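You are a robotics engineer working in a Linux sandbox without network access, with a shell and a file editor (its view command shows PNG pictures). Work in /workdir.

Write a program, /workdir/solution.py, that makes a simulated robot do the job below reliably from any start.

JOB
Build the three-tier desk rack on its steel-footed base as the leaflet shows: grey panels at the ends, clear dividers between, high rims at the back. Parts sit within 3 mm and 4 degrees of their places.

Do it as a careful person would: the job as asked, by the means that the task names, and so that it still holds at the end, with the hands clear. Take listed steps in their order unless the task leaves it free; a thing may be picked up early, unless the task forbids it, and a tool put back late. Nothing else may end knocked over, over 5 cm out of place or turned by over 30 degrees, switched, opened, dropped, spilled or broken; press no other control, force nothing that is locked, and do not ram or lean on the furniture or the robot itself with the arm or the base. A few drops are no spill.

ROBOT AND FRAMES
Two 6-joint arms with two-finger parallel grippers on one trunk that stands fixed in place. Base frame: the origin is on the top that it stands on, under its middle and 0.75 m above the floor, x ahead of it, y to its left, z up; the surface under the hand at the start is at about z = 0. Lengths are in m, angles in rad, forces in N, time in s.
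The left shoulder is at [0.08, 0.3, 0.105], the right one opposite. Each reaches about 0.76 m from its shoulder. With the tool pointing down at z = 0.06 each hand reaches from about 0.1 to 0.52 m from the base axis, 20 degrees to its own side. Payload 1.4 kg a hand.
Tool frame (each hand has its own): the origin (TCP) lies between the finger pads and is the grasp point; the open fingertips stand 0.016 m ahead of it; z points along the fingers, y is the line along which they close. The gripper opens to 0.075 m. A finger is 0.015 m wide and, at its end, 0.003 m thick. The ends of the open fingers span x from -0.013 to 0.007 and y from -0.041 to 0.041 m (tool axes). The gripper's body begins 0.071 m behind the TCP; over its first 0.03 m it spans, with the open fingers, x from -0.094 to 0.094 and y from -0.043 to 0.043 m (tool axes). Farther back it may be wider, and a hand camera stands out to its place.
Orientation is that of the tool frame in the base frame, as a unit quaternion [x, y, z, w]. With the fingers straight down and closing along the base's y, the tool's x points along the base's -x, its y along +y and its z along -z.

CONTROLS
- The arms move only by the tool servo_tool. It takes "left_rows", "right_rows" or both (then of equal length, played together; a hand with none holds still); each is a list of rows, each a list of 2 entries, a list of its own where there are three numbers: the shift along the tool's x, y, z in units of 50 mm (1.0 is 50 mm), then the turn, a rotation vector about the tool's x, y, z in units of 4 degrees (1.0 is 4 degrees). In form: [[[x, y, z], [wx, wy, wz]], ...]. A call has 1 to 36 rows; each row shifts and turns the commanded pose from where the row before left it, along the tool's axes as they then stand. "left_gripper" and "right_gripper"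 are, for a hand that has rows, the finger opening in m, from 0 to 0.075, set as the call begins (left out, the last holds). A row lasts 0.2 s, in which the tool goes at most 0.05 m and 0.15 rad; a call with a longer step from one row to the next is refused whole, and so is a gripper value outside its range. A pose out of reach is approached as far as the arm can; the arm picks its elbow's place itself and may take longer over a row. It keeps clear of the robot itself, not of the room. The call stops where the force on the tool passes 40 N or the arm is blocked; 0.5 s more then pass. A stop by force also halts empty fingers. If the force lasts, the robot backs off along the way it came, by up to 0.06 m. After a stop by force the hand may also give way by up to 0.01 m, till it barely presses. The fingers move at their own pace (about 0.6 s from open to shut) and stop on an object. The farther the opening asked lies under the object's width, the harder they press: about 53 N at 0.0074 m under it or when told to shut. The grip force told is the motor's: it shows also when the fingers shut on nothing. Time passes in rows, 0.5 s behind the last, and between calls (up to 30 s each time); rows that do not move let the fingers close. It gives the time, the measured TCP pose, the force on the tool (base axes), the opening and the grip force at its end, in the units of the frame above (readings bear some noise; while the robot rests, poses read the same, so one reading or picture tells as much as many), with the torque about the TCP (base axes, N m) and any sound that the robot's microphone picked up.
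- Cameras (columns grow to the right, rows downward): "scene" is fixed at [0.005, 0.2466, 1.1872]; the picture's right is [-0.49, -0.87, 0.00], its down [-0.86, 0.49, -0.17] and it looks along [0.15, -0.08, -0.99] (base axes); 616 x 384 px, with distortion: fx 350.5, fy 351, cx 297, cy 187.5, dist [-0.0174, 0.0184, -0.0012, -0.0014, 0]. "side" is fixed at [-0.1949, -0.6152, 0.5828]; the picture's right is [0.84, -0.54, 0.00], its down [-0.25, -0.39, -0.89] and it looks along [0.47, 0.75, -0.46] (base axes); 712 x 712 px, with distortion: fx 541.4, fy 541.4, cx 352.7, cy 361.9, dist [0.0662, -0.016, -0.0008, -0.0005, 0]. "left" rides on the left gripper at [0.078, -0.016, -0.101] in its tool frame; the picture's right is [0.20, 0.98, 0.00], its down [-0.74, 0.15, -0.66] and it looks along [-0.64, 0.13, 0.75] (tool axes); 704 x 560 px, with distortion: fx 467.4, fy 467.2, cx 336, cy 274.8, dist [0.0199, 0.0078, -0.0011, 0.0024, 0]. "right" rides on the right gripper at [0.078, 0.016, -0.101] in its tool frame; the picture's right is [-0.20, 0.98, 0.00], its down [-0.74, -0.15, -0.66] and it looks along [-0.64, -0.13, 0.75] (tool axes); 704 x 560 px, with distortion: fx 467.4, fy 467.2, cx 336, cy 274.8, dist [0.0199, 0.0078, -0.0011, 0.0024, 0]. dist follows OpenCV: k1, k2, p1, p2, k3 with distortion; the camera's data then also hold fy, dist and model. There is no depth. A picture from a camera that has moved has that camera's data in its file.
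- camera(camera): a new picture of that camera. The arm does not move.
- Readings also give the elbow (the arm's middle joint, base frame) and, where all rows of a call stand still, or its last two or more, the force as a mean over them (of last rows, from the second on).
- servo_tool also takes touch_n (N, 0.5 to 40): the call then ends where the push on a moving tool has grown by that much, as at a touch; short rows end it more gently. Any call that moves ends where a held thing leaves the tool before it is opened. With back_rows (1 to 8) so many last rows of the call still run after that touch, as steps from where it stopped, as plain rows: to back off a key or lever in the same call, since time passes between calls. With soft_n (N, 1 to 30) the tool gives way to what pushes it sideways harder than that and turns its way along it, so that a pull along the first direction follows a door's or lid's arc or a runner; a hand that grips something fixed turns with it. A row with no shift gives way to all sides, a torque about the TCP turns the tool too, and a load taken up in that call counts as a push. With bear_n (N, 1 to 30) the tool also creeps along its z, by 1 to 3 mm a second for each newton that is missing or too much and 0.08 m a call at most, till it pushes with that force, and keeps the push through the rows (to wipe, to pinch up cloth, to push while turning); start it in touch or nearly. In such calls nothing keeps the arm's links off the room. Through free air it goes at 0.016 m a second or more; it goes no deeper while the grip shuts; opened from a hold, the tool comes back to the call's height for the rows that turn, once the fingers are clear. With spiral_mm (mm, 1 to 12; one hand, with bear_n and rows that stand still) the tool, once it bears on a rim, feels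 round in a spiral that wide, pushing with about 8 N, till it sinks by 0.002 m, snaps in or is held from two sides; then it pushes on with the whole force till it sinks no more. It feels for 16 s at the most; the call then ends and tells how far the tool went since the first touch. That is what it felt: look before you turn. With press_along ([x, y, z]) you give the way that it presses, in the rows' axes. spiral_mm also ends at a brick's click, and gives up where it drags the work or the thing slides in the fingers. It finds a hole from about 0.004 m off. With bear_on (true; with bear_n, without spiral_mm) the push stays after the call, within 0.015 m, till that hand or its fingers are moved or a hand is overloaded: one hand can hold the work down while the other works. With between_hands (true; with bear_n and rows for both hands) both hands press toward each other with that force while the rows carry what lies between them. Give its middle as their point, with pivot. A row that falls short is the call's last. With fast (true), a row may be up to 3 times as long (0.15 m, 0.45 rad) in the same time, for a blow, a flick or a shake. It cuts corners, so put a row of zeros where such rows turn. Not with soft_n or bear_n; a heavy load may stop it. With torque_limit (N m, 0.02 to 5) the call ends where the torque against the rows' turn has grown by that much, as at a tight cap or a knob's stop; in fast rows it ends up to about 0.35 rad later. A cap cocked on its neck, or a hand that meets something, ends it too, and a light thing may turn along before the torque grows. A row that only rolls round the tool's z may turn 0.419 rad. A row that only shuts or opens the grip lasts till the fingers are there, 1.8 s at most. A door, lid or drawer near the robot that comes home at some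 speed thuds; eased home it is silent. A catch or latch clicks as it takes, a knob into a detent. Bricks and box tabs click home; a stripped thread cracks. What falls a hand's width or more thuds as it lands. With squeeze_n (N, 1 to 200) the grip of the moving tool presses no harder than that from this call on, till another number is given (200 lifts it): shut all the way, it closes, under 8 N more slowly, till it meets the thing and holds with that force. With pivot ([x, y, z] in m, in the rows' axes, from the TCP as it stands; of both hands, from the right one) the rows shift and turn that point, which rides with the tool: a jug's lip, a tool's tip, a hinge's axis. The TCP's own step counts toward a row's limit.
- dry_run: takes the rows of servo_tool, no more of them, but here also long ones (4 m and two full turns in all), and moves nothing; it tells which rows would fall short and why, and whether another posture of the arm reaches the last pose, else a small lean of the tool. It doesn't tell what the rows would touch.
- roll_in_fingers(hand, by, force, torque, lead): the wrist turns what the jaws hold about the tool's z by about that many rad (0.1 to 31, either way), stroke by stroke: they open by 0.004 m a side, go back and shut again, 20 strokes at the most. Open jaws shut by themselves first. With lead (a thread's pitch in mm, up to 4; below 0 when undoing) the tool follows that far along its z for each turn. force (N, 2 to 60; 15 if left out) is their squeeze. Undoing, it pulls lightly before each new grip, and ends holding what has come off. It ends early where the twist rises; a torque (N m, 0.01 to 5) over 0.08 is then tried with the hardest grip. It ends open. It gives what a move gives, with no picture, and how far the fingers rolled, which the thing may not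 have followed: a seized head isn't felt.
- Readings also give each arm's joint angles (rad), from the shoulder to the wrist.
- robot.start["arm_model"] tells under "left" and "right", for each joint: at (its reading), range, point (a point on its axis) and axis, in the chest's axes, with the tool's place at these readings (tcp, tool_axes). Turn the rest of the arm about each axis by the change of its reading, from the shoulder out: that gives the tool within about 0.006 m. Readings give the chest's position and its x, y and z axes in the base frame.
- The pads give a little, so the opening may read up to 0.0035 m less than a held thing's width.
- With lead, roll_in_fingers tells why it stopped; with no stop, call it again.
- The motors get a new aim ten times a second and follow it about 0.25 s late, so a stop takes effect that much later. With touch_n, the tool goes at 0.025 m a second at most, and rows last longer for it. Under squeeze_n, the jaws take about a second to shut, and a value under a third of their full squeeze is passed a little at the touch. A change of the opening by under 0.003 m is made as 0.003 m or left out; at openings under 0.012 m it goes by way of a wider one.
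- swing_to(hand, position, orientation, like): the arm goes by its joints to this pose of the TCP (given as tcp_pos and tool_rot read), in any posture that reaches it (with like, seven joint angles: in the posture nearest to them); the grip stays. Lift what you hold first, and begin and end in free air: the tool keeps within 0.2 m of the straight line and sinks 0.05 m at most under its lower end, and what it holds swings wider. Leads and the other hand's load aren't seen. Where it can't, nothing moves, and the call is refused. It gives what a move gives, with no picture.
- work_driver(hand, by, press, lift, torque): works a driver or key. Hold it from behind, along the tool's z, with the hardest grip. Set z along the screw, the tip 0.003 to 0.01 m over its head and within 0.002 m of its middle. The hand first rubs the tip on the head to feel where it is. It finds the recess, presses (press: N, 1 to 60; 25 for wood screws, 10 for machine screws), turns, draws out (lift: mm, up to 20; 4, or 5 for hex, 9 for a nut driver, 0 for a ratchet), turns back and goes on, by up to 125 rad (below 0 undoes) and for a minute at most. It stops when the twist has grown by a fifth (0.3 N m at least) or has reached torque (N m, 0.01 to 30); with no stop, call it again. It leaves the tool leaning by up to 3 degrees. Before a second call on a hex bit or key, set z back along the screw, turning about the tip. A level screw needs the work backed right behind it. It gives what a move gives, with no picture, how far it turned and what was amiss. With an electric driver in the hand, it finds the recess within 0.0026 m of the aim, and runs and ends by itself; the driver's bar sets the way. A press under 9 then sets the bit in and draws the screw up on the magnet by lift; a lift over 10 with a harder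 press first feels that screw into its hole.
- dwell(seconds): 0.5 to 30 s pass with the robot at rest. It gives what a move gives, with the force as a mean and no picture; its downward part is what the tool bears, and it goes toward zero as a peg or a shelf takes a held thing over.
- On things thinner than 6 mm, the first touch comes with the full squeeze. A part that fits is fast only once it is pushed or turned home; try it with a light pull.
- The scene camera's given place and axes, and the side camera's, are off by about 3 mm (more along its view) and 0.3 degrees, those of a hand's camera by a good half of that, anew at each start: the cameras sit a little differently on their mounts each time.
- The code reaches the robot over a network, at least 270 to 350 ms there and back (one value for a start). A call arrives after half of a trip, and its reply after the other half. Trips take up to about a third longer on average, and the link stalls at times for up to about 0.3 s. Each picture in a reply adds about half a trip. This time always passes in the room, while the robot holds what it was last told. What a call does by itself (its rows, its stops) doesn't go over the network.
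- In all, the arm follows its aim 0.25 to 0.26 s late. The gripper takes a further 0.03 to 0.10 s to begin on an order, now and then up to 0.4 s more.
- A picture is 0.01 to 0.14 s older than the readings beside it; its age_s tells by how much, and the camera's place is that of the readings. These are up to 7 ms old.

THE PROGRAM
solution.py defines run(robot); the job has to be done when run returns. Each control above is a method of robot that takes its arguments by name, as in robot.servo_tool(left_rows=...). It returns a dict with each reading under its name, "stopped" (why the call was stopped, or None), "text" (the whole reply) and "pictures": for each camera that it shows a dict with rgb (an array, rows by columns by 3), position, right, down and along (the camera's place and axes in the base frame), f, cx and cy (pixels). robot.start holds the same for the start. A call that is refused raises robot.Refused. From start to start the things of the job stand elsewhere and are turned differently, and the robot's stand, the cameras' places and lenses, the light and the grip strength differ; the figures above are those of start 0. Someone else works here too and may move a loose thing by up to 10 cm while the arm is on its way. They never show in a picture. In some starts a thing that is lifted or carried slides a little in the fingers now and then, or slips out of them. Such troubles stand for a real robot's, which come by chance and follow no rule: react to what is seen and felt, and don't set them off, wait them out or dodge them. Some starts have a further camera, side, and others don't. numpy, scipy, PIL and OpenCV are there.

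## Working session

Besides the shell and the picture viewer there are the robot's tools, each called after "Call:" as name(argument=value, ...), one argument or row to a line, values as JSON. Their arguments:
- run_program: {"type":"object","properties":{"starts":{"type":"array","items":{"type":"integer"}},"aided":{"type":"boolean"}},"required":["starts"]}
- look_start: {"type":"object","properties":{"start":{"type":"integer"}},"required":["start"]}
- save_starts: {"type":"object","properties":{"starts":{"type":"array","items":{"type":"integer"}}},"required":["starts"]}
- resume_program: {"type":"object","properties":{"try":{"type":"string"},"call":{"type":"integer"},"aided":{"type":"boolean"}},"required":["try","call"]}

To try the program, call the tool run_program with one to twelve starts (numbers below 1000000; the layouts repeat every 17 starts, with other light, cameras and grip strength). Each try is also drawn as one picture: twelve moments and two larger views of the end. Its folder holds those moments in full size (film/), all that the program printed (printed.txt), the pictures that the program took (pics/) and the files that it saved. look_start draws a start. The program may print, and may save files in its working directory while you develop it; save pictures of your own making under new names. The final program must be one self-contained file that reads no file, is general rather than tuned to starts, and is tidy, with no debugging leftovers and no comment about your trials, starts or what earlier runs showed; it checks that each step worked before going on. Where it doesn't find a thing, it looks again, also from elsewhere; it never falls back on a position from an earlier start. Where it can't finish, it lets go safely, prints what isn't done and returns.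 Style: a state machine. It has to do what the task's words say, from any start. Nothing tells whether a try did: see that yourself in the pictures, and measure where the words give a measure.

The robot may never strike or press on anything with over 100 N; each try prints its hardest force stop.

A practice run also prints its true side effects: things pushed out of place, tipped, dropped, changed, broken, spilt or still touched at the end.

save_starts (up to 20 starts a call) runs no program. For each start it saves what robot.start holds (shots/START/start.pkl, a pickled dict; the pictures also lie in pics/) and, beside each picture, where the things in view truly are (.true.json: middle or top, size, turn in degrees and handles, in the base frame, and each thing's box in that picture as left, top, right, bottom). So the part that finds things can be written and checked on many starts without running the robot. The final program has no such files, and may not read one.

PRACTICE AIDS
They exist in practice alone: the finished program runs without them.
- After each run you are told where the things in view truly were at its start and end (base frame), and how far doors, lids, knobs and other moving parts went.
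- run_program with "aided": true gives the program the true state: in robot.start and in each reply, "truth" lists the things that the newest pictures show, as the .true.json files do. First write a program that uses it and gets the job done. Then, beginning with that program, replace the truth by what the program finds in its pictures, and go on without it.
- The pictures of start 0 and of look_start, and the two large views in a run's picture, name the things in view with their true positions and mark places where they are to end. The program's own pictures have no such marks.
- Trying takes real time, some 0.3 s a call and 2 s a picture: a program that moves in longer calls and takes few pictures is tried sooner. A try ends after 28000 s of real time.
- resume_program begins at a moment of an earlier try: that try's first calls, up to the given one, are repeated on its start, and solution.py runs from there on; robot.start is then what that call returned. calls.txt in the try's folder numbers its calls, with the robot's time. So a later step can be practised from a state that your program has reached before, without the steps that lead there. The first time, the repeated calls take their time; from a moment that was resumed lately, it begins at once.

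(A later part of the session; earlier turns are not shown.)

```bash
cd /workdir && cat src/f_route.py src/g_plan.py
```

```text
# ---------------------------------------------------------------- keeping clear

MARGIN = 0.025
WAYS = [(0.12, 0.4, MARGIN), (0.2, 0.8, MARGIN), (0.2, 0.8, 0.015)]  # rise, tilt and margin
LOW_WAYS = [(0.01, 0, 0.012), (0.06, 0.1, 0.015)]
HOVER = {PANEL: 0.046, SHELF: 0.032, BASE: 0.032}
TRAY_BALLS = np.vstack([balls((-0.14, y, z), (0.14, y, z), 0.013, 14) for y, z in
                        ((-0.041, 0.013), (0, 0.013), (0.041, 0.013), (0.041, 0.037))])
LOAD_BALLS = {
    PANEL: np.vstack([balls((0, -0.042, z), (0, 0.042, z), 0.005, 7) for z in (-0.045, 0, 0.045)]
                     + [balls((0, y, -0.03), (0, y, 0.03), 0.005, 5) for y in (-0.042, 0.042)]),
    SHELF: TRAY_BALLS,
    BASE: TRAY_BALLS * [1.03, 1.1, 1.2, 1] - [0, 0, 0.01, 0],
}
FOOT_PLATES = np.array([[(0.02, y - 0.105, 0), (0.1, y + 0.105, 0.008)] for y in (-0.3, 0.3)])
FOOT_GUARDS = FOOT_PLATES + [(0, -0.005, 0), (0, 0.005, 0.062)]
LOOKOUT = np.array([0, -0.6, 1.65, 1.35, -0.2, 1.7])
MIRROR = {"left": np.ones(6), "right": np.array([-1, 1, 1, 1, -1, -1])}


def ball_gaps(first, second):
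    """Least gap between two sets of balls."""
    first, gap = np.float32(first), np.inf
    for ball in np.moveaxis(np.float32(second), -2, 0)[..., None, :]:
        apart = first[..., :3] - ball[..., :3]
        apart = np.sqrt(np.einsum("...i,...i", apart, apart)) - first[..., 3] - ball[..., 3]
        gap = np.minimum(gap, apart.min(-1))
    return gap


def box_gaps(spheres, solids):
    """Least gap between each set of balls and solids, given as (boxes, pose)."""
    gap = np.ones(spheres.shape[:-2])
    centres, radii = np.float32(spheres[..., :3]), np.float32(spheres[..., 3])
    for boxes, pose in solids:
        local = carry(np.float32(inv(pose)), centres)
        for low, high in np.float32(boxes):
            out = np.maximum(np.maximum(low - local, local - high), 0)
            gap = np.minimum(gap, (np.sqrt(np.einsum("...i,...i", out, out)) - radii).min(-1))
    return gap


def heights(spheres):
    """Least gap between each set of balls and the table."""
    return (spheres[..., 2] - spheres[..., 3]).min(-1)


def table_points(world):
    """Points that surely lie over the table: the arms' feet and the corners of the things."""
    corners = [carry(thing.where(), thing.corners()) for thing in world.things]
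    return np.vstack(corners + [FOOT_PLATES.reshape(-1, 3) * [1, 0.85, 1]])[:, :2]


def surroundings(world, without=()):
    """Solids to keep clear of: the things, the arms' feet, and walls round the work area."""
    across = table_points(world)[:, 1]
    walls = np.array([[(0.7, -2, -1), (2, 2, 2)], [(-2, max(0.66, across.max() + 0.15), -1), (2, 2, 2)],
                      [(-2, -2, -1), (2, min(-0.66, across.min() - 0.15), 2)]])
    return [(np.r_[walls, FOOT_PLATES], np.eye(4))] + [
        (thing.shape.boxes + 0.008 * (thing.shape is LEAFLET) * np.array([[-1], [1]]), thing.where())
        for thing in world.things if thing not in without]


def own_gaps(spheres):
    """Least gap from an arm's hand to its upper arm, and from the arm to the robot's pole."""
    return np.minimum(ball_gaps(spheres[..., BALLS_TO_WRIST:, :], spheres[..., :BALLS_TO_ELBOW, :]),
                      ball_gaps(spheres[..., BALLS_TO_ELBOW - 1:, :], POLE_BALLS))


def room_by_readings(arm, joints, opening):
    """The robot keeps clear of itself by its own readings: the gap as it sees it."""
    spheres = arm.balls(joints, opening, as_read=True)
    feet = box_gaps(spheres[..., BALLS_TO_WRIST:, :], [(FOOT_GUARDS, np.eye(4))])
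    return np.minimum(own_gaps(spheres), feet) - 0.004


def clearance(arm, joints, solids, opening, load=None, others=None):
    """Least gap from an arm and its load, (shape, pose in the hand), to anything else."""
    spheres = arm.balls(joints, opening)
    if load:
        held = place_balls(arm.tool(joints) @ load[1], LOAD_BALLS[load[0]])
        spheres = np.concatenate([spheres, held], -2)
    free = spheres[..., BALLS_TO_SHOULDER:, :]
    gaps = [box_gaps(free, solids), heights(free), own_gaps(spheres),
            room_by_readings(arm, joints, opening)]
    return np.min(gaps if others is None else gaps + [ball_gaps(free, others)], 0)


def coarse_balls(arm, joints):
    spheres = arm.balls(joints)
    held = [place_balls(arm.tool(joints) @ arm.load.pose, LOAD_BALLS[arm.load.shape][::2])
            ] if arm.load else []
    return np.vstack([spheres[:BALLS_TO_HAND], spheres[BALLS_TO_HAND::2]] + held) + [0, 0, 0, 0.012]


def present_clearance(arm):
    """A function that gives an arm's clearance among things as they stand now."""
    solids, others = surroundings(arm.world, [arm.load]), coarse_balls(arm.other, arm.other.joints())
    load, opening = arm.load and (arm.load.shape, arm.load.pose), max(arm.width, arm.opening)
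    return lambda joints: np.minimum(clearance(arm, joints, solids, opening, load, others),
                                     0.1 * arm.from_shunned(joints))


def stopovers(arm, start, goal, rise, tilt, count=400):
    """Random joint angles near the way between two postures, up to so much higher."""
    rng = arm.world.rng
    share = np.clip(rng.uniform(-0.5, 1.5, (count, 1)), 0, 1)
    joints = start + (goal - start) * share
    if tilt > 0.5:
        joints += rng.normal(0, tilt / 2, (count, 6)) * rng.random((count, 1))
    tools = arm.tool(joints)
    size = rng.random((count, 1)) ** 2 * (0.3 + rise * 3)
    turn = size * rng.normal(0, [tilt, tilt, 1], (count, 3))
    shift = size * rng.normal(0, [0.16, 0.16, 0], (count, 3)) + rise * rng.random((count, 1)) * Z
    moved = frame(turn=turn) @ tools
    moved[:, :3, 3] = tools[:, :3, 3] + shift
    return arm.solve(moved)


def route(arm, goal, gaps, rise, tilt, margin):
    """Corners of a clear way through joint space, from a roadmap that is checked as needed."""
    nodes = ends = np.array([arm.joints(), goal])
    end_gaps, end_points = gaps(ends), arm.tool(ends)[:, :3, 3]

    def clear(joints, least):
        away = norm(arm.tool(joints)[:, None, :3, 3] - end_points, axis=-1)
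        return gaps(joints) > np.minimum(least, (end_gaps - 0.003 + 0.15 * away).min(1))

    def passable(i, j):
        count = int(norm((nodes[i] - nodes[j]) * JOINT_COST) / 0.04) + 3
        return clear(np.linspace(nodes[i], nodes[j], count), margin).all()

    if passable(0, 1):
        return ends
    nodes = stopovers(arm, *ends, rise, tilt)
    nodes = nodes[arm.leeway(nodes) > 0.04]
    nodes = np.vstack([ends, nodes[clear(nodes, margin + 0.002)][:130]])
    cost = norm((nodes[:, None] - nodes) * JOINT_COST, axis=-1) ** 1.3 + 0.15
    cost[0, 1] = cost[1, 0] = 0
    checked = set()
    for _ in range(120):
        total, before = dijkstra(cost, indices=0, return_predecessors=True)
        if np.isinf(total[1]):
            break
        chain = [1]
        while chain[0] != 0:
            chain.insert(0, before[chain[0]])
        for i, j in zip(chain, chain[1:]):
            if (i, j) not in checked and not passable(i, j):
                cost[i, j] = cost[j, i] = 0
                break
            checked.add((i, j))
        else:
            i = 0
            while i < len(chain) - 2:
                if passable(chain[i], chain[i + 2]):
                    del chain[i + 1]
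                else:
                    i += 1
            return nodes[chain]
    return None


def lookout(arm, pan):
    """A raised posture; the pan counts outward."""
    return (LOOKOUT + [pan, 0, 0, 0, 0, 0]) * MIRROR[arm.side]


def go(arm, goal):
    """Moves an arm to true joint angles if there is a clear way, and tells whether there was."""
    gaps, heavy = present_clearance(arm), arm.load is not None and arm.load.shape is BASE
    routes = (route(arm, goal, gaps, *kind) for kind in LOW_WAYS * heavy + WAYS)
    corners, path = next((way for way in routes if way is not None), None), []
    if corners is None:
        return False
    for a, b in zip(corners, corners[1:]):
        count = int(abs((b - a) * JOINT_COST).max() / (0.08 if arm.load else 0.14)) + 2
        share = np.arange(1, count + 1)[:, None] / count
        path += list(a + (b - a) * (share - 0.13 * np.sin(2 * np.pi * share)))
    if norm(goal - arm.joints()) > 0.005:
        arm.follow(path, rest=2)
    return True


def go_lookout(arm, pan):
    goal = lookout(arm, pan)
    return present_clearance(arm)(goal[None])[0] > MARGIN and go(arm, goal)


def retire(arm):
    """Raises an arm well clear of the things."""
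    return any(go_lookout(arm, pan) for pan in (0.3, 0.9, -0.2))


def make_room(arm, goal):
    """Raises the other arm aside, clear of where an arm is and where it is going."""
    taken = np.vstack([coarse_balls(arm, joints) for joints in np.linspace(arm.joints(), goal, 5)])

    def room(pan):
        return min(ball_gaps(coarse_balls(arm.other, lookout(arm.other, pan)), taken), 0.06)

    pans = sorted((0.3, 0.7, 1.1, 1.5, -0.2), key=room, reverse=True)
    return arm.other.load is None and any(go_lookout(arm.other, pan) for pan in pans)


def travel(arm, goal):
    """Moves an arm to true joint angles; the other arm yields if it has to."""
    gap = ball_gaps(coarse_balls(arm, goal), coarse_balls(arm.other, arm.other.joints()))
    if not (gap > 0.04 and go(arm, goal) or make_room(arm, goal) and go(arm, goal)):
        arm.shun(goal)
        raise Trouble(f"no clear way for the {arm.side} arm")


def hover(arm, tool, shape):
    """Joint angles over a pose of the tool, as high as the arm gets with ease."""
    joints = arm.solve(lift(tool, np.linspace(0.07, HOVER[shape], 5)))
    leeway, gaps = arm.leeway(joints), present_clearance(arm)(joints)
    if not leeway.max() > -0.1:
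        raise Trouble(f"the {arm.side} arm cannot reach")
    return joints[(np.minimum(leeway, 0.15) + 5 * np.minimum(gaps, 0.02)).argmax()]


def rise(arm, shape):
    """Lifts the tool straight up, as far as it goes with ease."""
    ways = np.arange(0.07, 0.005, -0.006)
    joints = arm.solve(lift(arm.where(), ways))
    leeway = np.minimum(arm.leeway(joints), 20 * room_by_readings(arm, joints, arm.opening))
    merit = np.minimum(leeway, np.where(ways < HOVER[shape], -0.06, 0.15))
    arm.follow(arm.line(lift(arm.where(), ways[merit.argmax()]), 0.006), free=False)


# ---------------------------------------------------------------- where to look from

def blur_of(world, picture, eye, thing):
    """How far off a thing's corners might still be after a picture from that pose."""
    outline = Outline(picture, *world.staging(eye, [thing]))
    jacobian = outline.jacobian()
    covariance = inv(jacobian.T * outline.weight @ jacobian / 4 + np.diag(sigmas(4, 3) ** -2.0))
    rates = [adjoint(frame(-corner))[:3] for corner in thing.corners()]
    return np.sqrt(np.mean([np.trace(rate @ covariance @ rate.T) for rate in rates]))


def viewpoint(arm, things, afresh, distance, count=40000):
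    """Joint angles from which an arm's camera, about so far off, measures the things best; and
    their cost. `afresh` asks for another place than the present one."""
    world, rng = arm.world, arm.world.rng
    points = np.vstack([carry(thing.where(), thing.corners()) for thing in things])
    aside, away = rng.normal(0, [0.17, 0.3, 0], (count, 3)), rng.uniform(0.72 * distance, 0.65, count)
    eyes = (frame(points.mean(0)) @ about(Z, rng.uniform(-np.pi, np.pi, count))
            @ about(X, -rng.uniform(95, 175, count) * DEG) @ about(Z, rng.normal(np.pi, 1.1, count))
            @ frame(-np.outer(away, Z)) @ frame(turn=aside - 0.22 * X))
    joints = arm.solve(eyes @ inv(arm.mount))
    lens, now = arm.lens, arm.joints()
    world.cover(lens, world.cameras[arm.side].where(), alone=True)
    good = np.flatnonzero(arm.leeway(joints) > 0.1)
    seen = carry(inv(eyes[good]), points)
    inside = (lens.lookup(lens.robot_depth, lens.project(seen)) > 0.15).mean(1)
    effort = norm((joints[good] - now) * JOINT_COST, axis=1)
    order = np.argsort((abs(away - distance) + 0.2 * norm(aside, axis=1))[good] - inside
                       + 0.04 * effort + afresh * (effort < 0.8))
    choices, gaps = now[None][afresh:], present_clearance(arm)
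    for batch in np.array_split(joints[good[order]], 8):
        if len(choices) < 40 and len(batch):
            choices = np.r_[choices, batch[gaps(batch) > MARGIN + 0.01]]
    best = None, np.inf
    for choice in np.r_[choices[:8], choices[8::4][:14]]:
        eye = arm.tool(choice) @ arm.mount
        world.cover(lens, eye)
        cost = np.mean([blur_of(world, lens, eye, thing) for thing in things])
        cost *= 0.8 if (choice == now).all() else 1 + 0.06 * norm((choice - now) * JOINT_COST)
        best = min(best, (choice, cost), key=lambda item: item[1])
    return best


# ---------------------------------------------------------------- choosing grips and places

def pinches(point, turn, leans, back=0.0):
    """Grips on an upright plate, from either side, with the fingers leaning in its plane."""
    return np.array([frame(point, (turn + flip) * Z) @ frame(-back * np.sin(lean * DEG) * X, -lean * DEG * Y)
                     @ DOWN for lean in leans for flip in (0, np.pi)])


def lean_of(grips):
    return np.arccos(-grips[..., 2, 2])


PANEL_GRIPS = pinches((0, 0, 0.026), np.pi / 2, range(-20, 61, 10), 0.034)
RIM_GRIPS = pinches((0, 0.049, 0.0465), 0, (-20, -10, 0, 10, 20, 30, 36, 42))
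END_GRIPS = np.concatenate([pinches((x, 0, 0.046), np.pi / 2, (0, 20, 40)) for x in (-0.1478, 0.1478)])
GRIPS = {PANEL: PANEL_GRIPS, SHELF: np.r_[RIM_GRIPS, END_GRIPS], BASE: RIM_GRIPS[:12]}
HANDICAPS = {shape: 0.03 * lean_of(grips) + np.minimum(2 * abs(grips[:, 0, 3]), 0.12)
             for shape, grips in GRIPS.items()}
RACK_OUTLINE = np.array([[(-0.15, -0.052, -0.3), (0.15, 0.052, 0.05)],
                         [(-0.128, -0.046, 0), (0.128, 0.046, 0.11)]])
HALF_TURN = about(Z, np.pi)
OPENING = 0.028
AMPLE, ENOUGH = 0.3, 0.14


class Move:
    """One arm takes a thing by a grip and sets it at a place on a support (None: the table)."""

    def __init__(self, thing, arm, grip, place, support, quality):
        self.thing, self.arm, self.grip = thing, arm, grip
        self.place, self.support, self.quality = place, support, quality
        self.origin, self.troubled = (thing.pose, thing.parent), False

    def undone(self):
        return Move(self.thing, self.arm, self.grip, *self.origin, self.quality)

    def target(self):
        return self.support.where() @ self.place if self.support else self.place

    def misses(self):
        """How far the thing's corners are from their places, along its axes."""
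        corners = self.thing.corners()
        return carry(inv(self.target()) @ self.thing.where(), corners) - corners

    def made(self):
        miss = twist(inv(self.target()) @ self.thing.where())
        return (norm(miss[:3]) < 0.003 and norm(miss[3:]) < 4 * DEG
                and self.misses()[:, 2].max() < 0.004)


def ease(arm, shape, poses, solids=None, trays=None):
    """For each pose of a part and each grip: the leeway of the joints at it and over it, and
    with solids also the room for the arm, as a number on the same scale. `trays` are the
    poses of racks that are yet to be built under the part."""
    tools = poses[..., None, :, :] @ GRIPS[shape]
    joints, above = arm.solve(tools), arm.solve(lift(tools, HOVER[shape]))
    quality = np.minimum(np.minimum(arm.leeway(joints), arm.leeway(above)), AMPLE)
    if shape is SHELF:
        quality[..., len(RIM_GRIPS):] -= 9 * (poses[..., 2, 3:] > 0.015)
    near = quality > 0
    if solids is not None and near.any():
        gaps = np.minimum(clearance(arm, joints[near], solids, OPENING),
                          room_by_readings(arm, above[near], OPENING))
        if trays is not None:
            frames = np.broadcast_to(inv(trays)[..., None, :, :], tools.shape)[near]
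            links = arm.balls(joints[near])[:, :BALLS_TO_HAND]
            links[..., :3] = carry(frames, links[..., :3])
            gaps = np.minimum(gaps, box_gaps(links, [(RACK_OUTLINE, np.eye(4))]) - 0.008)
        quality[near] = np.minimum(quality[near], 35 * (gaps - 0.001))
        quality -= 0.25 * np.exp(-(np.minimum(*arm.from_shunned(np.array([joints, above]))) / 0.3) ** 2)
    return np.maximum(quality, -1) - HANDICAPS[shape]


def eases(world, shape, *arguments):
    """The same for both arms, along the last but one axis."""
    quality = np.stack([ease(arm, shape, *arguments) for arm in world.arms.values()], -2)
    if shape is PANEL:
        quality = np.maximum(quality[..., ::2], quality[..., 1::2]).repeat(2, -1)
    return quality


def best(quality):
    return quality.max((-1, -2))


def pick_eases(world, thing):
    return eases(world, thing.shape, thing.where(), surroundings(world, [thing]))


def move_for(world, thing, quality, place, support=None):
    """The move with the best of the arms and grips."""
    side, index = np.unravel_index(quality.argmax(), quality.shape)
    move = Move(thing, world.arms[SIDES[side]], GRIPS[thing.shape][index], place, support,
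                quality.max())
    if thing.shape is PANEL:
        solids, flips = surroundings(world, [thing]), [np.eye(4), HALF_TURN]
        pair = slice(index // 2 * 2, index // 2 * 2 + 2)
        at_pick, at_place = ease(move.arm, PANEL, np.array([thing.where(), move.target()]), solids)[:, pair]
        move.grip = PANEL_GRIPS[pair][at_pick.argmax()]
        move.place = place @ flips[at_pick.argmax() ^ at_place.argmax()]
    return move


def free_places(world, thing, count, gone=(), around=None):
    """Random poses for a tray on the table or the emptied holder, clear of everything else;
    and their gaps."""
    rng, points = world.rng, table_points(world)
    if around is None:
        spots = np.c_[rng.uniform(points.min(0), points.max(0), (10 * count, 2)),
                      rng.uniform(-np.pi, np.pi, 10 * count)]
    else:
        spots = np.c_[around[:, :2, 3], heading(around)][rng.integers(len(around), size=3 * count)]
        spots += rng.normal(0, [0.012, 0.012, 0.1], spots.shape)
    levels = world.level(spots * [1, 1, 0], 0.022, gone)
    poses = frame(np.c_[spots[:, :2], levels - thing.corners()[0, 2]], np.outer(spots[:, 2], Z))
    hull = ConvexHull(points).equations
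    outside = carry(poses, thing.corners()[::2])[..., :2] @ hull[:, :2].T + hull[:, 2]
    inside = outside.max((1, 2)) < 0.01
    poses = poses[inside]
    spheres = place_balls(lift(poses, 1.1 * levels[inside]), LOAD_BALLS[BASE][:42])
    trunks = np.vstack([POLE_BALLS[:1]] + [np.r_[root[:2, 3], 0.02, 0.05] for root in ROOTS.values()])
    gaps = np.minimum(box_gaps(spheres, surroundings(world, [thing, *gone])), ball_gaps(spheres, trunks))
    return poses[gaps > 0.016][:count], gaps[gaps > 0.016][:count]


def apart(first, second):
    """For two stacks of poses: whether trays there would leave room between them."""
    spine = balls((-0.11, 0, 0), (0.11, 0, 0), 0.082, 4)
    return ball_gaps(place_balls(first, spine)[:, None], place_balls(second, spine)) > 0


def toil(thing, poses):
    """A small cost for taking a tray far, or turning it far."""
    now = thing.where()
    return (0.25 * norm(poses[:, :2, 3] - now[:2, 3], axis=1)
            + 0.015 * abs(wrap(heading(poses) - heading(now))))


def matching(quality, greys, ends):
    """Given quality[..., panel, seat]: the best worst case, and who goes where in it."""
    worst, pairs = np.full(quality.shape[:-2], AMPLE), []
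    for kind in (True, False):
        panels, seats = np.flatnonzero(np.equal(greys, kind)), np.flatnonzero(np.equal(ends, kind))
        orders = np.array(list(itertools.permutations(panels, len(seats))), int)
        if len(seats):
            chosen = quality[..., orders, seats]
            merit = chosen.min(-1) + 0.01 * chosen.mean(-1)
            worst = np.minimum(worst, merit.max(-1))
            pairs += list(zip(np.moveaxis(orders[merit.argmax(-1)], -1, 0), seats))
    return worst, pairs


def next_panel(world, panels, tray, free_seats, more_tiers):
    """The move for one of a tray's free seats that leaves good moves for all later ones."""
    seats = np.array([SEATS[i] for i in free_seats] + list(NEXT_TIER @ SEATS) * more_tiers)
    ends = [i != 1 for i in free_seats] + [True, False, True] * more_tiers
    picks = np.array([pick_eases(world, panel) for panel in panels])
    quality = np.minimum(picks[:, None], eases(world, PANEL, tray.where() @ seats, surroundings(world)))
    _, pairs = matching(best(quality), [panel.grey for panel in panels], ends)
    i, j = min((pair for pair in pairs if pair[1] < len(free_seats)),
               key=lambda pair: quality[pair].max())
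    return move_for(world, panels[i], quality[i, j], seats[j], tray)


def next_shelf(world, shelves, tray):
    """The move that sets a shelf on the rack, or first somewhere better for taking it."""
    tiers = np.array([NEXT_TIER, NEXT_TIER @ NEXT_TIER])[:len(shelves)]
    at_tiers = eases(world, SHELF, tray.where() @ tiers, surroundings(world))
    picks = np.array([pick_eases(world, shelf) for shelf in shelves])
    direct = best(np.minimum(picks[:, None], at_tiers))
    good = min(ENOUGH, best(at_tiers[0]) - 0.03)
    merit = (direct[:, 0] > good) + direct[:, 0] + (direct[::-1, -1] > good) * (len(shelves) - 1)
    i = merit.argmax()
    if direct[i, 0] > good:
        return move_for(world, shelves[i], np.minimum(picks[i], at_tiers[0]), NEXT_TIER, tray)
    poses, gaps = free_places(world, shelves[i], 4000)
    for solids in (None, surroundings(world, [shelves[i]])):
        there = eases(world, SHELF, poses, solids)
        first, second = np.minimum(picks[i], there), np.minimum(there, at_tiers[0])
        merit = (np.minimum(best(first), best(second)) - 0.4 * toil(shelves[i], poses)
                 - 3 * np.maximum(0.04 - gaps, 0))
        leaders = np.argsort(-merit)[:150]
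        poses, gaps, first = poses[leaders], gaps[leaders], first[leaders]
    return move_for(world, shelves[i], first[0], poses[0])


def next_move(world, base):
    """The next move in the leaflet's order, or None once the rack is built."""
    built = base.family()
    panels, shelves = ([part for part in world.parts if part.shape is shape and part not in built]
                       for shape in (PANEL, SHELF))
    tray = [part for part in built if part.shape is not PANEL][-1]
    taken = np.array([part.pose[0, 3] for part in built if part.parent is tray])
    free_seats = [i for i, seat in enumerate(SEATS) if (abs(taken - seat[0, 3]) > 0.03).all()]
    if shelves and free_seats:
        return next_panel(world, panels, tray, free_seats, len(shelves) - 1)
    return next_shelf(world, shelves, tray) if shelves else None


class Sites:
    """Rates poses for the base by how well the arms would reach all parts of the rack."""

    def __init__(self, world, base):
        panels, shelves = ([part for part in world.parts if part.shape is shape]
                           for shape in (PANEL, SHELF))
        self.world, self.base, self.greys = world, base, [panel.grey for panel in panels]
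        self.panel_picks = np.array([pick_eases(world, panel) for panel in panels])
        self.base_pick, self.solids = pick_eases(world, base), surroundings(world, [base])
        self.supply = {}
        for (i, shelf), tier in itertools.product(enumerate(shelves), (0, 1)):
            gone = [base] + (shelves + panels) * tier
            poses, _ = free_places(world, shelf, 900, gone)
            pick = pick_eases(world, shelf)
            there = eases(world, SHELF, poses, surroundings(world, gone + [shelf]))
            there = np.minimum(best(np.minimum(pick, there))[:, None, None], there)
            useful = np.unique(np.argsort(-there, 0)[:6])
            self.supply[i, tier] = pick, poses[useful], np.float32(there[useful])

    def estimate(self, poses, solids):
        """A quick rating of many sites."""
        tiers = np.array([np.eye(4), NEXT_TIER])
        seats = (tiers[:, None] @ SEATS).reshape(6, 4, 4)
        trays = poses[:, None] @ tiers
        at_seats = eases(self.world, PANEL, poses[:, None] @ seats, solids, trays.repeat(3, 1))
        at_tiers = eases(self.world, SHELF, trays @ NEXT_TIER, solids, trays)
        panels, _ = matching(best(np.minimum(self.panel_picks[:, None], at_seats[:, None])),
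                             self.greys, [True, False, True] * 2)
        merit = {}
        for (i, tier), (pick, places, there) in self.supply.items():
            staged = np.where(apart(poses, places)[..., None, None], there, -9).max(1)
            merit[i, tier] = np.maximum(best(np.minimum(pick, at_tiers[:, tier])),
                                        best(np.minimum(staged, at_tiers[:, tier])) - 0.04)
        shelves = np.array([[merit[0, 0], merit[1, 1]], [merit[1, 0], merit[0, 1]]])
        steps = np.concatenate([shelves, np.array([[panels]] * 2)], 1)
        return (steps.min(1) + 0.8 * steps.mean(1)).max(0) - self.remoteness(poses)

    def rehearse(self, pose):
        """A thorough rating of one site: plans all moves through."""
        world, qualities = self.world, []
        present = [(part, part.pose, part.parent) for part in world.parts]
        self.base.pose = pose
        while len(qualities) < 12 and (move := next_move(world, self.base)):
            move.thing.pose, move.thing.parent = move.place, move.support
            qualities.append(move.quality)
        for part, place, parent in present:
            part.pose, part.parent = place, parent
        return (min(qualities) + 0.8 * np.mean(sorted(qualities)[:4]) - 0.02 * len(qualities)
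                - (len(qualities) == 12) - self.remoteness(pose))

    @staticmethod
    def remoteness(poses):
        """A cost for a site that one of the hands' cameras cannot get near."""
        far = np.max([norm(poses[..., :2, 3] - root[:2, 3], axis=-1) for root in ROOTS.values()], 0)
        return 0.4 * np.maximum(far - 0.55, 0)

    def reach(self, poses, solids):
        return np.minimum(self.base_pick, eases(self.world, BASE, poses, solids))

    def burden(self, poses, gaps, solids):
        """The cost of taking the base to some sites."""
        return (toil(self.base, poses) + 2 * np.maximum(0.035 - gaps, 0)
                + 2 * np.maximum(0.15 - best(self.reach(poses, solids)), 0))

    def move(self):
        """The move to a better site, or None if the base stands well enough."""
        poses, gaps = free_places(self.world, self.base, 5000)
        for solids, cell, keep, count in ((None, 1, 200, 0), (self.solids, 1, 20, 300),
                                          (self.solids, 1.5, 8, 200), (self.solids, 1.5, 8, 0)):
            merits = np.concatenate([
                self.estimate(poses[i:i + 50], solids) - self.burden(poses[i:i + 50], gaps[i:i + 50], solids)
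                for i in range(0, len(poses), 50)])
            order = np.argsort(-merits)
            cells = (np.c_[poses[order, :2, 3] / 0.03, heading(poses[order]) / 0.25] / cell).round()
            leaders = order[np.sort(np.unique(cells, axis=0, return_index=True)[1])[:keep]]
            poses, gaps = poses[leaders], gaps[leaders]
            if count:
                more, more_gaps = free_places(self.world, self.base, count, around=poses)
                poses, gaps = np.r_[poses, more], np.r_[gaps, more_gaps]
        merits = [self.rehearse(pose) for pose in poses] - self.burden(poses, gaps, self.solids)
        if merits.max() < self.rehearse(self.base.where()) + 0.03:
            return None
        site = poses[merits.argmax()]
        return move_for(self.world, self.base, self.reach(site, self.solids), site)
```

```bash
cd /workdir && cat src/h_survey.py; cat dev/dbg.py dev/dbg2.py dev/noside.py; ls; ls runs 2>/dev/null | tail -5
```

```text
# ---------------------------------------------------------------- finding things anywhere

CELL = 0.006
GRID = np.stack(np.meshgrid(np.arange(-0.1, 0.85, CELL), np.arange(-0.85, 1, CELL),
                            indexing="ij"), -1)


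def patch(x, y, z=0.0):
    """Points that fill a level rectangle, given as two ranges."""
    axes = [np.linspace(*span, int(1.5 * (span[1] - span[0]) / CELL) + 1) for span in (x, y)]
    return np.array([(u, v, z) for u in axes[0] for v in axes[1]])


def ring(x, y, width, z=0.0):
    points = patch((-x - width, x + width), (-y - width, y + width), z)
    return points[(abs(points[:, :2]) > [x, y]).any(1)]


def card_line(x, z):
    y = -0.096 + 0.156 * z / 0.265
    return patch(x, (y - 0.004, y + 0.004), z)


def card_sides(z):
    return np.vstack([card_line((-0.25, -0.22), z), card_line((0.22, 0.25), z)])


SIGNS = {
    SHELF: [("black", patch((-0.146, 0.146), (-0.048, 0.048), 0.03), 0.5),
            ("bare", ring(0.155, 0.057, 0.018, 0.03), -0.5)],
    HOLDER: [("bare", np.vstack([patch((x - 0.002, x + 0.002), (-0.042, 0.042), z)
                                 for x in HOLDER_SLOTS / 1000]), 0.25) for z in (0.03, 0.1)]
    + [("bare", ring(0.118, 0.05, 0.025, z), -0.25) for z in (0.03, 0.1)],
    LEAFLET: [("bare", patch((-0.2, 0.2), (-0.094, -0.07)), 0.2),
              ("bare", patch((-0.2, 0.2), (-0.125, -0.1)), -0.2)]
    + [sign for z in (0.03, 0.1, 0.24) for sign in (("pale", card_line((-0.205, 0.205), z), 0.1),
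                                                    ("pale", card_sides(z), -0.1))],
}
LEDGE = np.vstack([patch((-0.15, 0.15), (y, y)) for y in (-0.0555, 0.0555)]
                  + [patch((x, x), (-0.05, 0.05)) for x in (-0.1535, 0.1535)])
PANEL_RIM = patch((-0.001, 0.001), (-0.04, 0.04), 0.049)
PANEL_FACE = carry(about(Y, np.pi / 2), patch((-0.036, 0.018), (-0.034, 0.034)))


def sample(picture, image, points):
    """An image's values where some points of the room show, and whether they do."""
    seen = carry(inv(picture.eye), points)
    return picture.lookup(image, picture.project(seen)), picture.shows(seen)


def tones(picture):
    """For each pixel, from -1 to 1: how unlike the table top it is in colour, and how black."""
    blurred = cv2.GaussianBlur(picture.log, (0, 0), 3 if picture.name in SIDES else 0.5)
    both = np.dstack([blurred[..., 0] - blurred[..., 2], blurred.mean(2)])
    values, shown = sample(picture, both, patch((0, 0.55), (-0.4, 0.6)))
    values = values[shown] if shown.sum() > 50 else both.reshape(-1, 2)
    warmth, light = np.median(values[values[:, 0] >= np.percentile(values[:, 0], 75)], 0)
    return np.clip(np.dstack([0.55 - both[..., 0] / warmth, light - both[..., 1] - 0.5]) / 0.2, -1, 1)


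def cell_gaps(solids, height):
    return box_gaps(np.dstack([GRID, np.tile([height, 0], GRID.shape[:2] + (1,))])[..., None, :], solids)


class Chart:
    """Maps of the table from above, at several heights, fused from many pictures."""

    def __init__(self):
        self.open = cell_gaps([(FOOT_PLATES, np.eye(4))], 0) > 0.005
        self.views = {points[0, 2]: [] for signs in SIGNS.values() for _, points, _ in signs}
        self.scores = {}

    def add(self, picture):
        image, self.scores = tones(picture), {}
        for height, views in self.views.items():
            values, shown = sample(picture, image, np.dstack([GRID, np.full(self.open.shape, height)]))
            views.append((np.float16(values), shown & self.open))

    def layer(self, height, tone):
        """A cell is empty if any picture shows the table through it, and 0 if none shows it."""
        values, shown = map(np.array, zip(*self.views[height]))
        bare = np.where(shown, values[..., 0], 1).min(0) * shown.any(0)
        black = (values[..., 1] * shown).sum(0) / np.maximum(shown.sum(0), 1)
        return np.float32(np.minimum(bare, {"bare": 1, "black": black, "pale": 0.5 - black}[tone]))

    def match(self, signs, yaws):
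        """For each heading and cell: how well the signs of a shape fit there."""
        total = np.zeros((len(yaws), *self.open.shape), np.float32)
        for tone, points, weight in signs:
            layer = self.layer(points[0, 2], tone)
            for scores, yaw in zip(total, yaws):
                cells = np.round(carry(about(Z, yaw), points)[:, :2] / CELL).astype(int)
                reach = abs(cells).max()
                kernel = np.zeros((2 * reach + 1,) * 2, np.float32)
                np.add.at(kernel, tuple((cells + reach).T), weight / len(points))
                scores += cv2.filter2D(layer, -1, kernel, borderType=cv2.BORDER_CONSTANT)
        return total

    def candidates(self, shape, others):
        """Likely poses of a shape on the table, away from other things; the best one first."""
        shape = SHELF if shape is BASE else shape
        if shape not in self.scores:
            yaws = np.arange(-180, 180 if shape is LEAFLET else 0, 3) * DEG
            scores = self.match(SIGNS[shape], yaws)
            self.scores[shape] = scores.max(0), yaws[scores.argmax(0)]
        scores, yaws = self.scores[shape]
        solids = [(other.shape.boxes, other.where()) for other in others]
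        scores = scores * (cell_gaps(solids, 0.015) > 0.035)
        peaks = scores >= np.maximum(cv2.dilate(scores, np.ones((5, 5))), max(0.25, scores.max() - 0.2))
        return [frame(np.r_[GRID[peaks][i], 0], yaws[peaks][i] * Z) for i in np.argsort(-scores[peaks])]


def values_on(picture, image, thing, points):
    """An image's values at those of some points of a thing that nothing hides."""
    points = carry(thing.where(), points)
    values, shown = sample(picture, image, points)
    for screen in thing.world.things:
        if screen is not thing or thing.shape is not PANEL:
            back = inv(screen.where())
            shown &= ~blocked((back @ picture.eye)[:3, 3], carry(back, points), screen.shape.boxes,
                              shrink=-0.0015)
    return list(values[shown])


def lightness(picture, panels):
    """For each panel: how much lighter than the others its rim and its face look, if they show."""
    image, shades = picture.log.mean(2), {panel: [] for panel in panels}
    for points in (PANEL_RIM, PANEL_FACE):
        values = {panel: values_on(picture, image, panel, points) for panel in panels}
        light = {panel: np.median(seen) for panel, seen in values.items() if len(seen) > 3}
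        if len(light) >= len(panels) - 1:
            for panel, value in light.items():
                shades[panel].append(value - np.median(list(light.values())))
    return shades


# ======================== development only
import pickle, time, os, sys, builtins
np.set_printoptions(precision=4, suppress=True, linewidth=200)
_log = open("log.txt", "w") if os.path.basename(os.getcwd()) not in ("dev", "workdir") else None
_t0 = time.time()
def log(*a): builtins.print(*a, file=_log, flush=True)
def mmdeg(v): return "[%s | %s]" % (" ".join("%5.1f" % x for x in v[:3] * 1000), " ".join("%5.2f" % x for x in v[3:] / DEG))
class Spy:
    def __init__(s, robot): s.robot, s.start, s.Refused, s.n, s.rec, s.truth, s.time = robot, robot.start, robot.Refused, 0, [], robot.start.get("truth"), 0
    def __getattr__(s, name):
        def call(**k):
            s.n += 1
            r = getattr(s.robot, name)(**k); s.last = r
            if r.get("truth"): s.truth = r["truth"]
            s.time = r.get("time_s", s.time)
            s.rec.append((name, k, {a: b if a != "pictures" else {n: dict(d, rgb=int(d["rgb"].sum())) for n, d in b.items()} for a, b in r.items()}))
            extra = [l for l in r["text"].split("\n") if name != "camera" and not l.startswith(("time_s", "left_", "right_", "chest", "head pan", "left joints", "right joints"))]
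            if extra: log("   #%d %s |" % (s.n, name), *extra)
            return r
        return call
    def dump(s):
        if _log: pickle.dump((s.start, s.rec), open("rec.pkl", "wb"))
def draw(world, picture, tag):
    eye = world.cameras[picture.name].where()
    im = (np.clip(picture.rgb[:, :, ::-1] / 200., 0, 1) ** .6 * 255).astype(np.uint8)
    im[picture.robot_depth < 9] = im[picture.robot_depth < 9] * [1, .8, .8]
    for thing in world.things:
        o = Outline(picture, *world.staging(eye, [thing]))
        if len(o.points):
            for u, k in zip(o.pixels, o.search(1)[2]): cv2.circle(im, tuple(int(x) for x in u * 16), 9, (0, 255, 0) if k > .4 else (0, 0, 255), -1, cv2.LINE_AA, 4)
    if picture.name in SIDES: im = np.ascontiguousarray(im[::-1, ::-1])
    cv2.putText(im, "%d %s" % (world.robot.n, tag), (5, 18), 0, .6, (0, 255, 255), 2)
    os.makedirs("ov", exist_ok=True); cv2.imwrite("ov/%03d_%s.jpg" % (world.robot.n, picture.name), im, [1, 88])
_fit = World.fit
def fit_logged(self, picture, things, *a, **k):
    t = time.time(); f = _fit(self, picture, things, *a, **k)
    if f.expected >= 8: log("   #%d fit %-5s %-10s x%d score %.2f sup %4.0f/%4.0f d %s need %.0f%s %.1fs" % (self.robot.n, picture.name, things[0].name, len(things), f.score, f.support, f.expected, mmdeg(twist(inv(f.guess) @ f.pose)), f.least_support, " wide" * bool(a), time.time() - t))
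    return f
World.fit = fit_logged
_follow = Arm.follow
def follow_logged(self, path, *a, **k):
    _follow(self, path, *a, **k)
    T = self.tool(path[-1]); W = self.where(); e = twist(inv(T) @ W); e = np.r_[T[:3, :3] @ e[:3], T[:3, :3] @ e[3:]]
    r = self.world.robot.last
    log("   #%d t%.0f %s n%d at %s miss %s dq %s F %s w %.4f" % (self.world.robot.n, self.world.robot.time, self.side[0], len(path), W[:3, 3].round(4), mmdeg(e), ((self.joints() - path[-1]) * 1000).round().astype(int), r[self.side + "_contact_force"], self.width))
Arm.follow = follow_logged
_loosen = Thing.loosen
def loosen_logged(self, sigma, *a):
    if sys._getframe(1).f_code.co_name == "see": log("   ~~ wide fit taken for", self.name)
    _loosen(self, sigma, *a)
Thing.loosen = loosen_logged
def from_truth(world, truth):
    def pose(t, z): return frame([*t["centre"][:2], z], Z * t["yaw"] * DEG)
    by = lambda n: [t for t in truth if n in t["name"]]
    s = sigmas([1, 1, .3], [.1, .1, .6])
    base = world.add("base", BASE, pose(by("base")[0], FOOT / 1000), sigmas([1, 1, 1], [.1, .1, .6]))
    shelves = [world.add("shelf%d" % i, SHELF, pose(t, 0), s) for i, t in enumerate(by("shelf"))]
    world.add("leaflet", LEAFLET, pose(by("leaflet")[0], 0), sigmas([3, 3, 2], [.5, .5, .6]))
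    c = np.mean([t["centre"] for t in by("grey")], 0)
    holder = world.add("holder", HOLDER, frame([c[0], c[1], 0], -Z * np.pi / 2), s)
    panels = [world.add("panel%d" % i, PANEL, p, sigmas([.7, .7, .3], [.4, .8, .4]), holder) for i, p in enumerate(HOLDER_PLACES)]
    for i, p in enumerate(panels): p.grey = i not in (1, 4)
    return base, shelves, holder, panels
_route = route
def route(arm, goal, gaps, *a):
    t = time.time(); r = _route(arm, goal, gaps, *a)
    if r is None or len(r) > 2 or gaps.__name__ == "wary": log("   route %s %s %s corners %s gaps %s goal %s %.1fs" % (arm.side, gaps.__name__, a, None if r is None else len(r), (gaps(np.array([arm.joints(), goal])) * 1000).round(), goal.round(2), time.time() - t))
    return r
_viewpoint = viewpoint
def viewpoint(arm, things, *a, **k):
    t = time.time(); j, c = _viewpoint(arm, things, *a, **k)
    log("   viewpoint", arm.side, [x.name for x in things][:2], "cost %.2f" % (c * 1000), None if j is None else j.round(2), "%.1fs" % (time.time() - t)); return j, c
# hooks on the state machine
B = [None]
_study = Eyes.study
def study_logged(eyes, picture, wanted=(), loose=None, ignored=None):
    r = _study(eyes, picture, wanted, loose, ignored); self = B[0]
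    draw(self.world, picture, self.now + " " + " ".join(t.name for t in wanted if t)); m = self.move
    if m and m.thing in wanted:
        if isinstance(m.thing.parent, Arm) or self.now == "check":
            log("   -> off", mmdeg(twist(inv(m.target()) @ m.thing.where())), "doubt", (self.world.doubt(m.thing, m.support) * 1000).round(1) if m.support else "", "in hand", mmdeg(twist(m.thing.pose @ m.grip)) if self.now != "check" else "", "true", true_off(self))
        else: log("   -> rel", mmdeg(twist(inv(m.thing.where() @ m.grip) @ m.arm.where())), "doubt", (self.world.doubt(m.thing, m.arm) * 1000).round(1), "true", true_off(self))
    return r
Eyes.study = study_logged
def true_of(self, thing):
    key = {PANEL: ("panel", "divider"), SHELF: ("shelf",), BASE: ("base",)}[thing.shape]; c = carry(thing.where(), [thing.corners().mean(0)])[0]
    ts = [t for t in self.world.robot.truth or [] if any(k in t["name"] for k in key)]
    t = min(ts, key=lambda t: norm(t["centre"] - c), default=None)
    return t if t and norm(t["centre"] - c) < .04 else None
def true_off(self):
    m = self.move; a = true_of(self, m.thing)
    if not a: return None
    if not m.support or not (isinstance(m.thing.parent, Arm) or self.now == "check"): return a["centre"], a["yaw"], a["tilt"], "est", carry(m.thing.where(), [m.thing.corners().mean(0)])[0].round(3).tolist()
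    b = true_of(self, m.support)
    if not b: return None
    S = frame(b["centre"], Z * b["yaw"] * DEG) @ frame(-m.support.corners().mean(0)) @ m.place
    return ((carry(inv(S), [a["centre"]])[0] - m.thing.corners().mean(0)) * 1000).round(1).tolist(), "yaw", round(float(wrap(a["yaw"] * DEG - heading(S)) / DEG), 1), "tilt", a["tilt"]
def logged_state(name):
    f = getattr(Builder, name)
    def g(self):
        B[0] = self; self.now = name; log("== %s  #%d t%.0f real %.0f" % (name, self.world.robot.n, self.world.robot.time, time.time() - _t0))
        try: r = f(self)
        except Trouble as e: log("!! TROUBLE", e); raise
        except Exception as e: import traceback; log("!! ERROR", traceback.format_exc()); raise
        if name == "choose" and self.move and r == self.approach:
            m = self.move; T = m.target()
            log("#### move %s by %s lean %.0f grip %s q %.2f to %s %.0f on %s" % (m.thing.name, m.arm.side, lean_of(m.grip) / DEG, m.grip[:3, 3].round(3), m.quality, T[:3, 3].round(3), heading(T) / DEG, m.support and m.support.name))
        return r
    g.__name__ = name; setattr(Builder, name, g)
for _n in "begin survey identify choose approach grasp carry set_down align seat release check finish recover give_up".split():
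    if hasattr(Builder, _n): logged_state(_n)
_cand = Chart.candidates
def cand_logged(self, shape, others):
    r = _cand(self, shape, others); sc = self.scores[SHELF if shape is BASE else shape][0]
    log("   chart", {SHELF: "tray", BASE: "base", HOLDER: "holder", LEAFLET: "leaflet"}.get(shape), len(self.views[0.03]), "views", ["%.2f (%.2f %.2f %.0f)" % (sc[tuple(np.round((p[:2, 3] - GRID[0, 0]) / CELL).astype(int))], *p[:2, 3], heading(p) / DEG) for p in r[:4]])
    return r
Chart.candidates = cand_logged
_face = Eyes.face
def face_logged(self, thing, pictures):
    r = _face(self, thing, pictures); log("   face margin %.2f heading %.0f" % (r, heading(thing.pose) / DEG)); return r
Eyes.face = face_logged
_identify = Builder.identify
def identify(self):
    r = _identify(self)
    log("   shades", [(t.name[:5], round(float(np.mean(v or 0)), 2), len(v)) for t, v in self.shades.items()])
    for t in self.trays + [self.holder, self.leaflet]: log("   found", t.name, t.where()[:3, 3].round(4), round(heading(t.where()) / DEG, 1))
    return None if SURVEY_ONLY else r
Builder.identify = identify
SURVEY_ONLY = False
def run(robot):
    import resource
    spy = Spy(robot)
    try: Builder(spy).work()
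    finally: spy.dump(); log("real", time.time() - _t0, "rss", resource.getrusage(0).ru_maxrss // 1024)
MOST_ATTEMPTS = 8
_spy_init = Spy.__init__
def _no_side(s, robot):
    _spy_init(s, robot); s.start = dict(s.start, pictures={k: v for k, v in s.start["pictures"].items() if k != "side"})
Spy.__init__ = _no_side
dev
pics
runs
shots
solution.py
src
src_v1
start0
view
017_start141
017_start143
017_start147
017_start148
017_start149
```

```bash
cd /workdir && cp -r src dev/src018 && grep -n "####\|TROUBLE\|ERROR" runs/017_start136/log.txt | cut -c1-170; awk '/== grasp/{n++} {print NR": "$0}' runs/017_start136/log.txt | grep -n "21.8" | cut -c1-220 | head
```

```text
149:#### move base by left lean 0 grip [0.    0.049 0.046] q 0.30 to [0.281 0.186 0.008] 168 on None
192:#### move grey panel by left lean 20 grip [-0.    -0.012  0.026] q 0.16 to [0.408 0.156 0.069] 168 on base
278:#### move grey panel by right lean 30 grip [-0.    -0.017  0.026] q 0.17 to [0.165 0.207 0.069] -12 on base
372:#### move clear divider by right lean 40 grip [-0.    -0.022  0.026] q 0.18 to [0.322 0.174 0.069] -12 on base
489:#### move shelf by left lean 20 grip [0.    0.049 0.046] q 0.29 to [0.287 0.182 0.11 ] 168 on base
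562:#### move grey panel by right lean 60 grip [-0.    -0.029  0.026] q 0.26 to [0.409 0.156 0.171] -12 on shelf
660:#### move grey panel by right lean 50 grip [-0.    -0.026  0.026] q 0.27 to [0.166 0.206 0.172] -11 on shelf
1088:!! TROUBLE the right arm stopped: out of reach
1158:#### move clear divider by right lean 50 grip [-0.    -0.026  0.026] q 0.27 to [0.322 0.173 0.171] -12 on shelf
1254:#### move shelf by left lean 10 grip [0.    0.049 0.046] q 0.26 to [0.461 0.414 0.   ] 118 on None
1268:!! TROUBLE the shelf has left the fingers
1325:#### move shelf by left lean 10 grip [0.    0.049 0.046] q 0.29 to [0.451 0.415 0.   ] 114 on None
1360:#### move shelf by left lean 42 grip [0.    0.049 0.046] q 0.26 to [0.287 0.181 0.212] 168 on shelf
195:195:    #52 t270 l n11 at [ 0.2168 -0.0212  0.1537] miss [ -1.3  -3.3   2.9 | -0.20  0.20  0.12] dq [ -4  11 -26  14  -4   7] F [-0.1, -0.4, 1.2] w 0.0279
280:280:    #87 t357 r n10 at [ 0.2118 -0.2361  0.1508] miss [ -1.3   1.5  -0.3 | -0.05 -0.01  0.23] dq [15 -1  1  3 -5 -9] F [0.8, 1.1, 2.3] w 0.0280
428:428:    -> off [  0.0   0.5  21.8 | -0.05 -0.23  0.20] doubt [0.5 0.9 1. ] in hand [  2.6   0.0   4.3 |  0.04  5.23 -0.09] true ([-0.5, 0.4, 19.6], 'yaw', 0.0, 'tilt', 1)
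510:510:    #166 t594 l n35 at [0.2735 0.1324 0.2138] miss [ -3.2  -1.4  -2.5 |  0.23  0.90 -0.38] dq [-7  4  4  6 -6  2] F [-0.3, 0.0, -4.5] w 0.0056
520:520:    #168 t607 r n19 at [0.2128 0.0099 0.2537] miss [  0.6   2.1  -1.2 | -0.21  0.41  0.08] dq [ -3  11 -11   4   8   1] F [0.3, -3.8, -2.8] w 0.0282
687:687:    -> off [128.3 -338.4 -60.8 | -19.08 14.41 -77.24] doubt [1.  3.5 7.4] in hand [ -2.9   0.3   6.3 |  0.34 21.80 -0.67] true ([115.7, -339.2, -84.4], 'yaw', -78.0, 'tilt', 32)
695:695:    -> off [  0.9  -1.6  64.7 | -0.98 -0.20  0.04] doubt [2.7 3.8 8.2] in hand [ -2.9   0.3   6.3 |  0.34 21.80 -0.67] true ([11.0, -9.8, 34.6], 'yaw', 5.0, 'tilt', 21)
705:705:    -> off [  0.9  -1.9  64.6 | -0.96 -0.20  0.08] doubt [2.7 3.8 8.2] in hand [ -2.9   0.3   6.3 |  0.34 21.80 -0.67] true ([11.0, -9.8, 35.6], 'yaw', 4.0, 'tilt', 21)
711:711:    -> off [ -0.2  10.5  51.6 |  5.32  0.48  0.42] doubt [2.7 3.9 8.3] in hand [ -2.9   0.3   6.3 |  0.34 21.80 -0.67] true ([10.6, 6.5, 21.6], 'yaw', 3.0, 'tilt', 15)
718:718:    -> off [ -0.2  10.3  51.6 |  5.34  0.49  0.44] doubt [2.7 3.9 8.3] in hand [ -2.9   0.3   6.3 |  0.34 21.80 -0.67] true ([10.6, 6.5, 21.6], 'yaw', 3.0, 'tilt', 15)
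```

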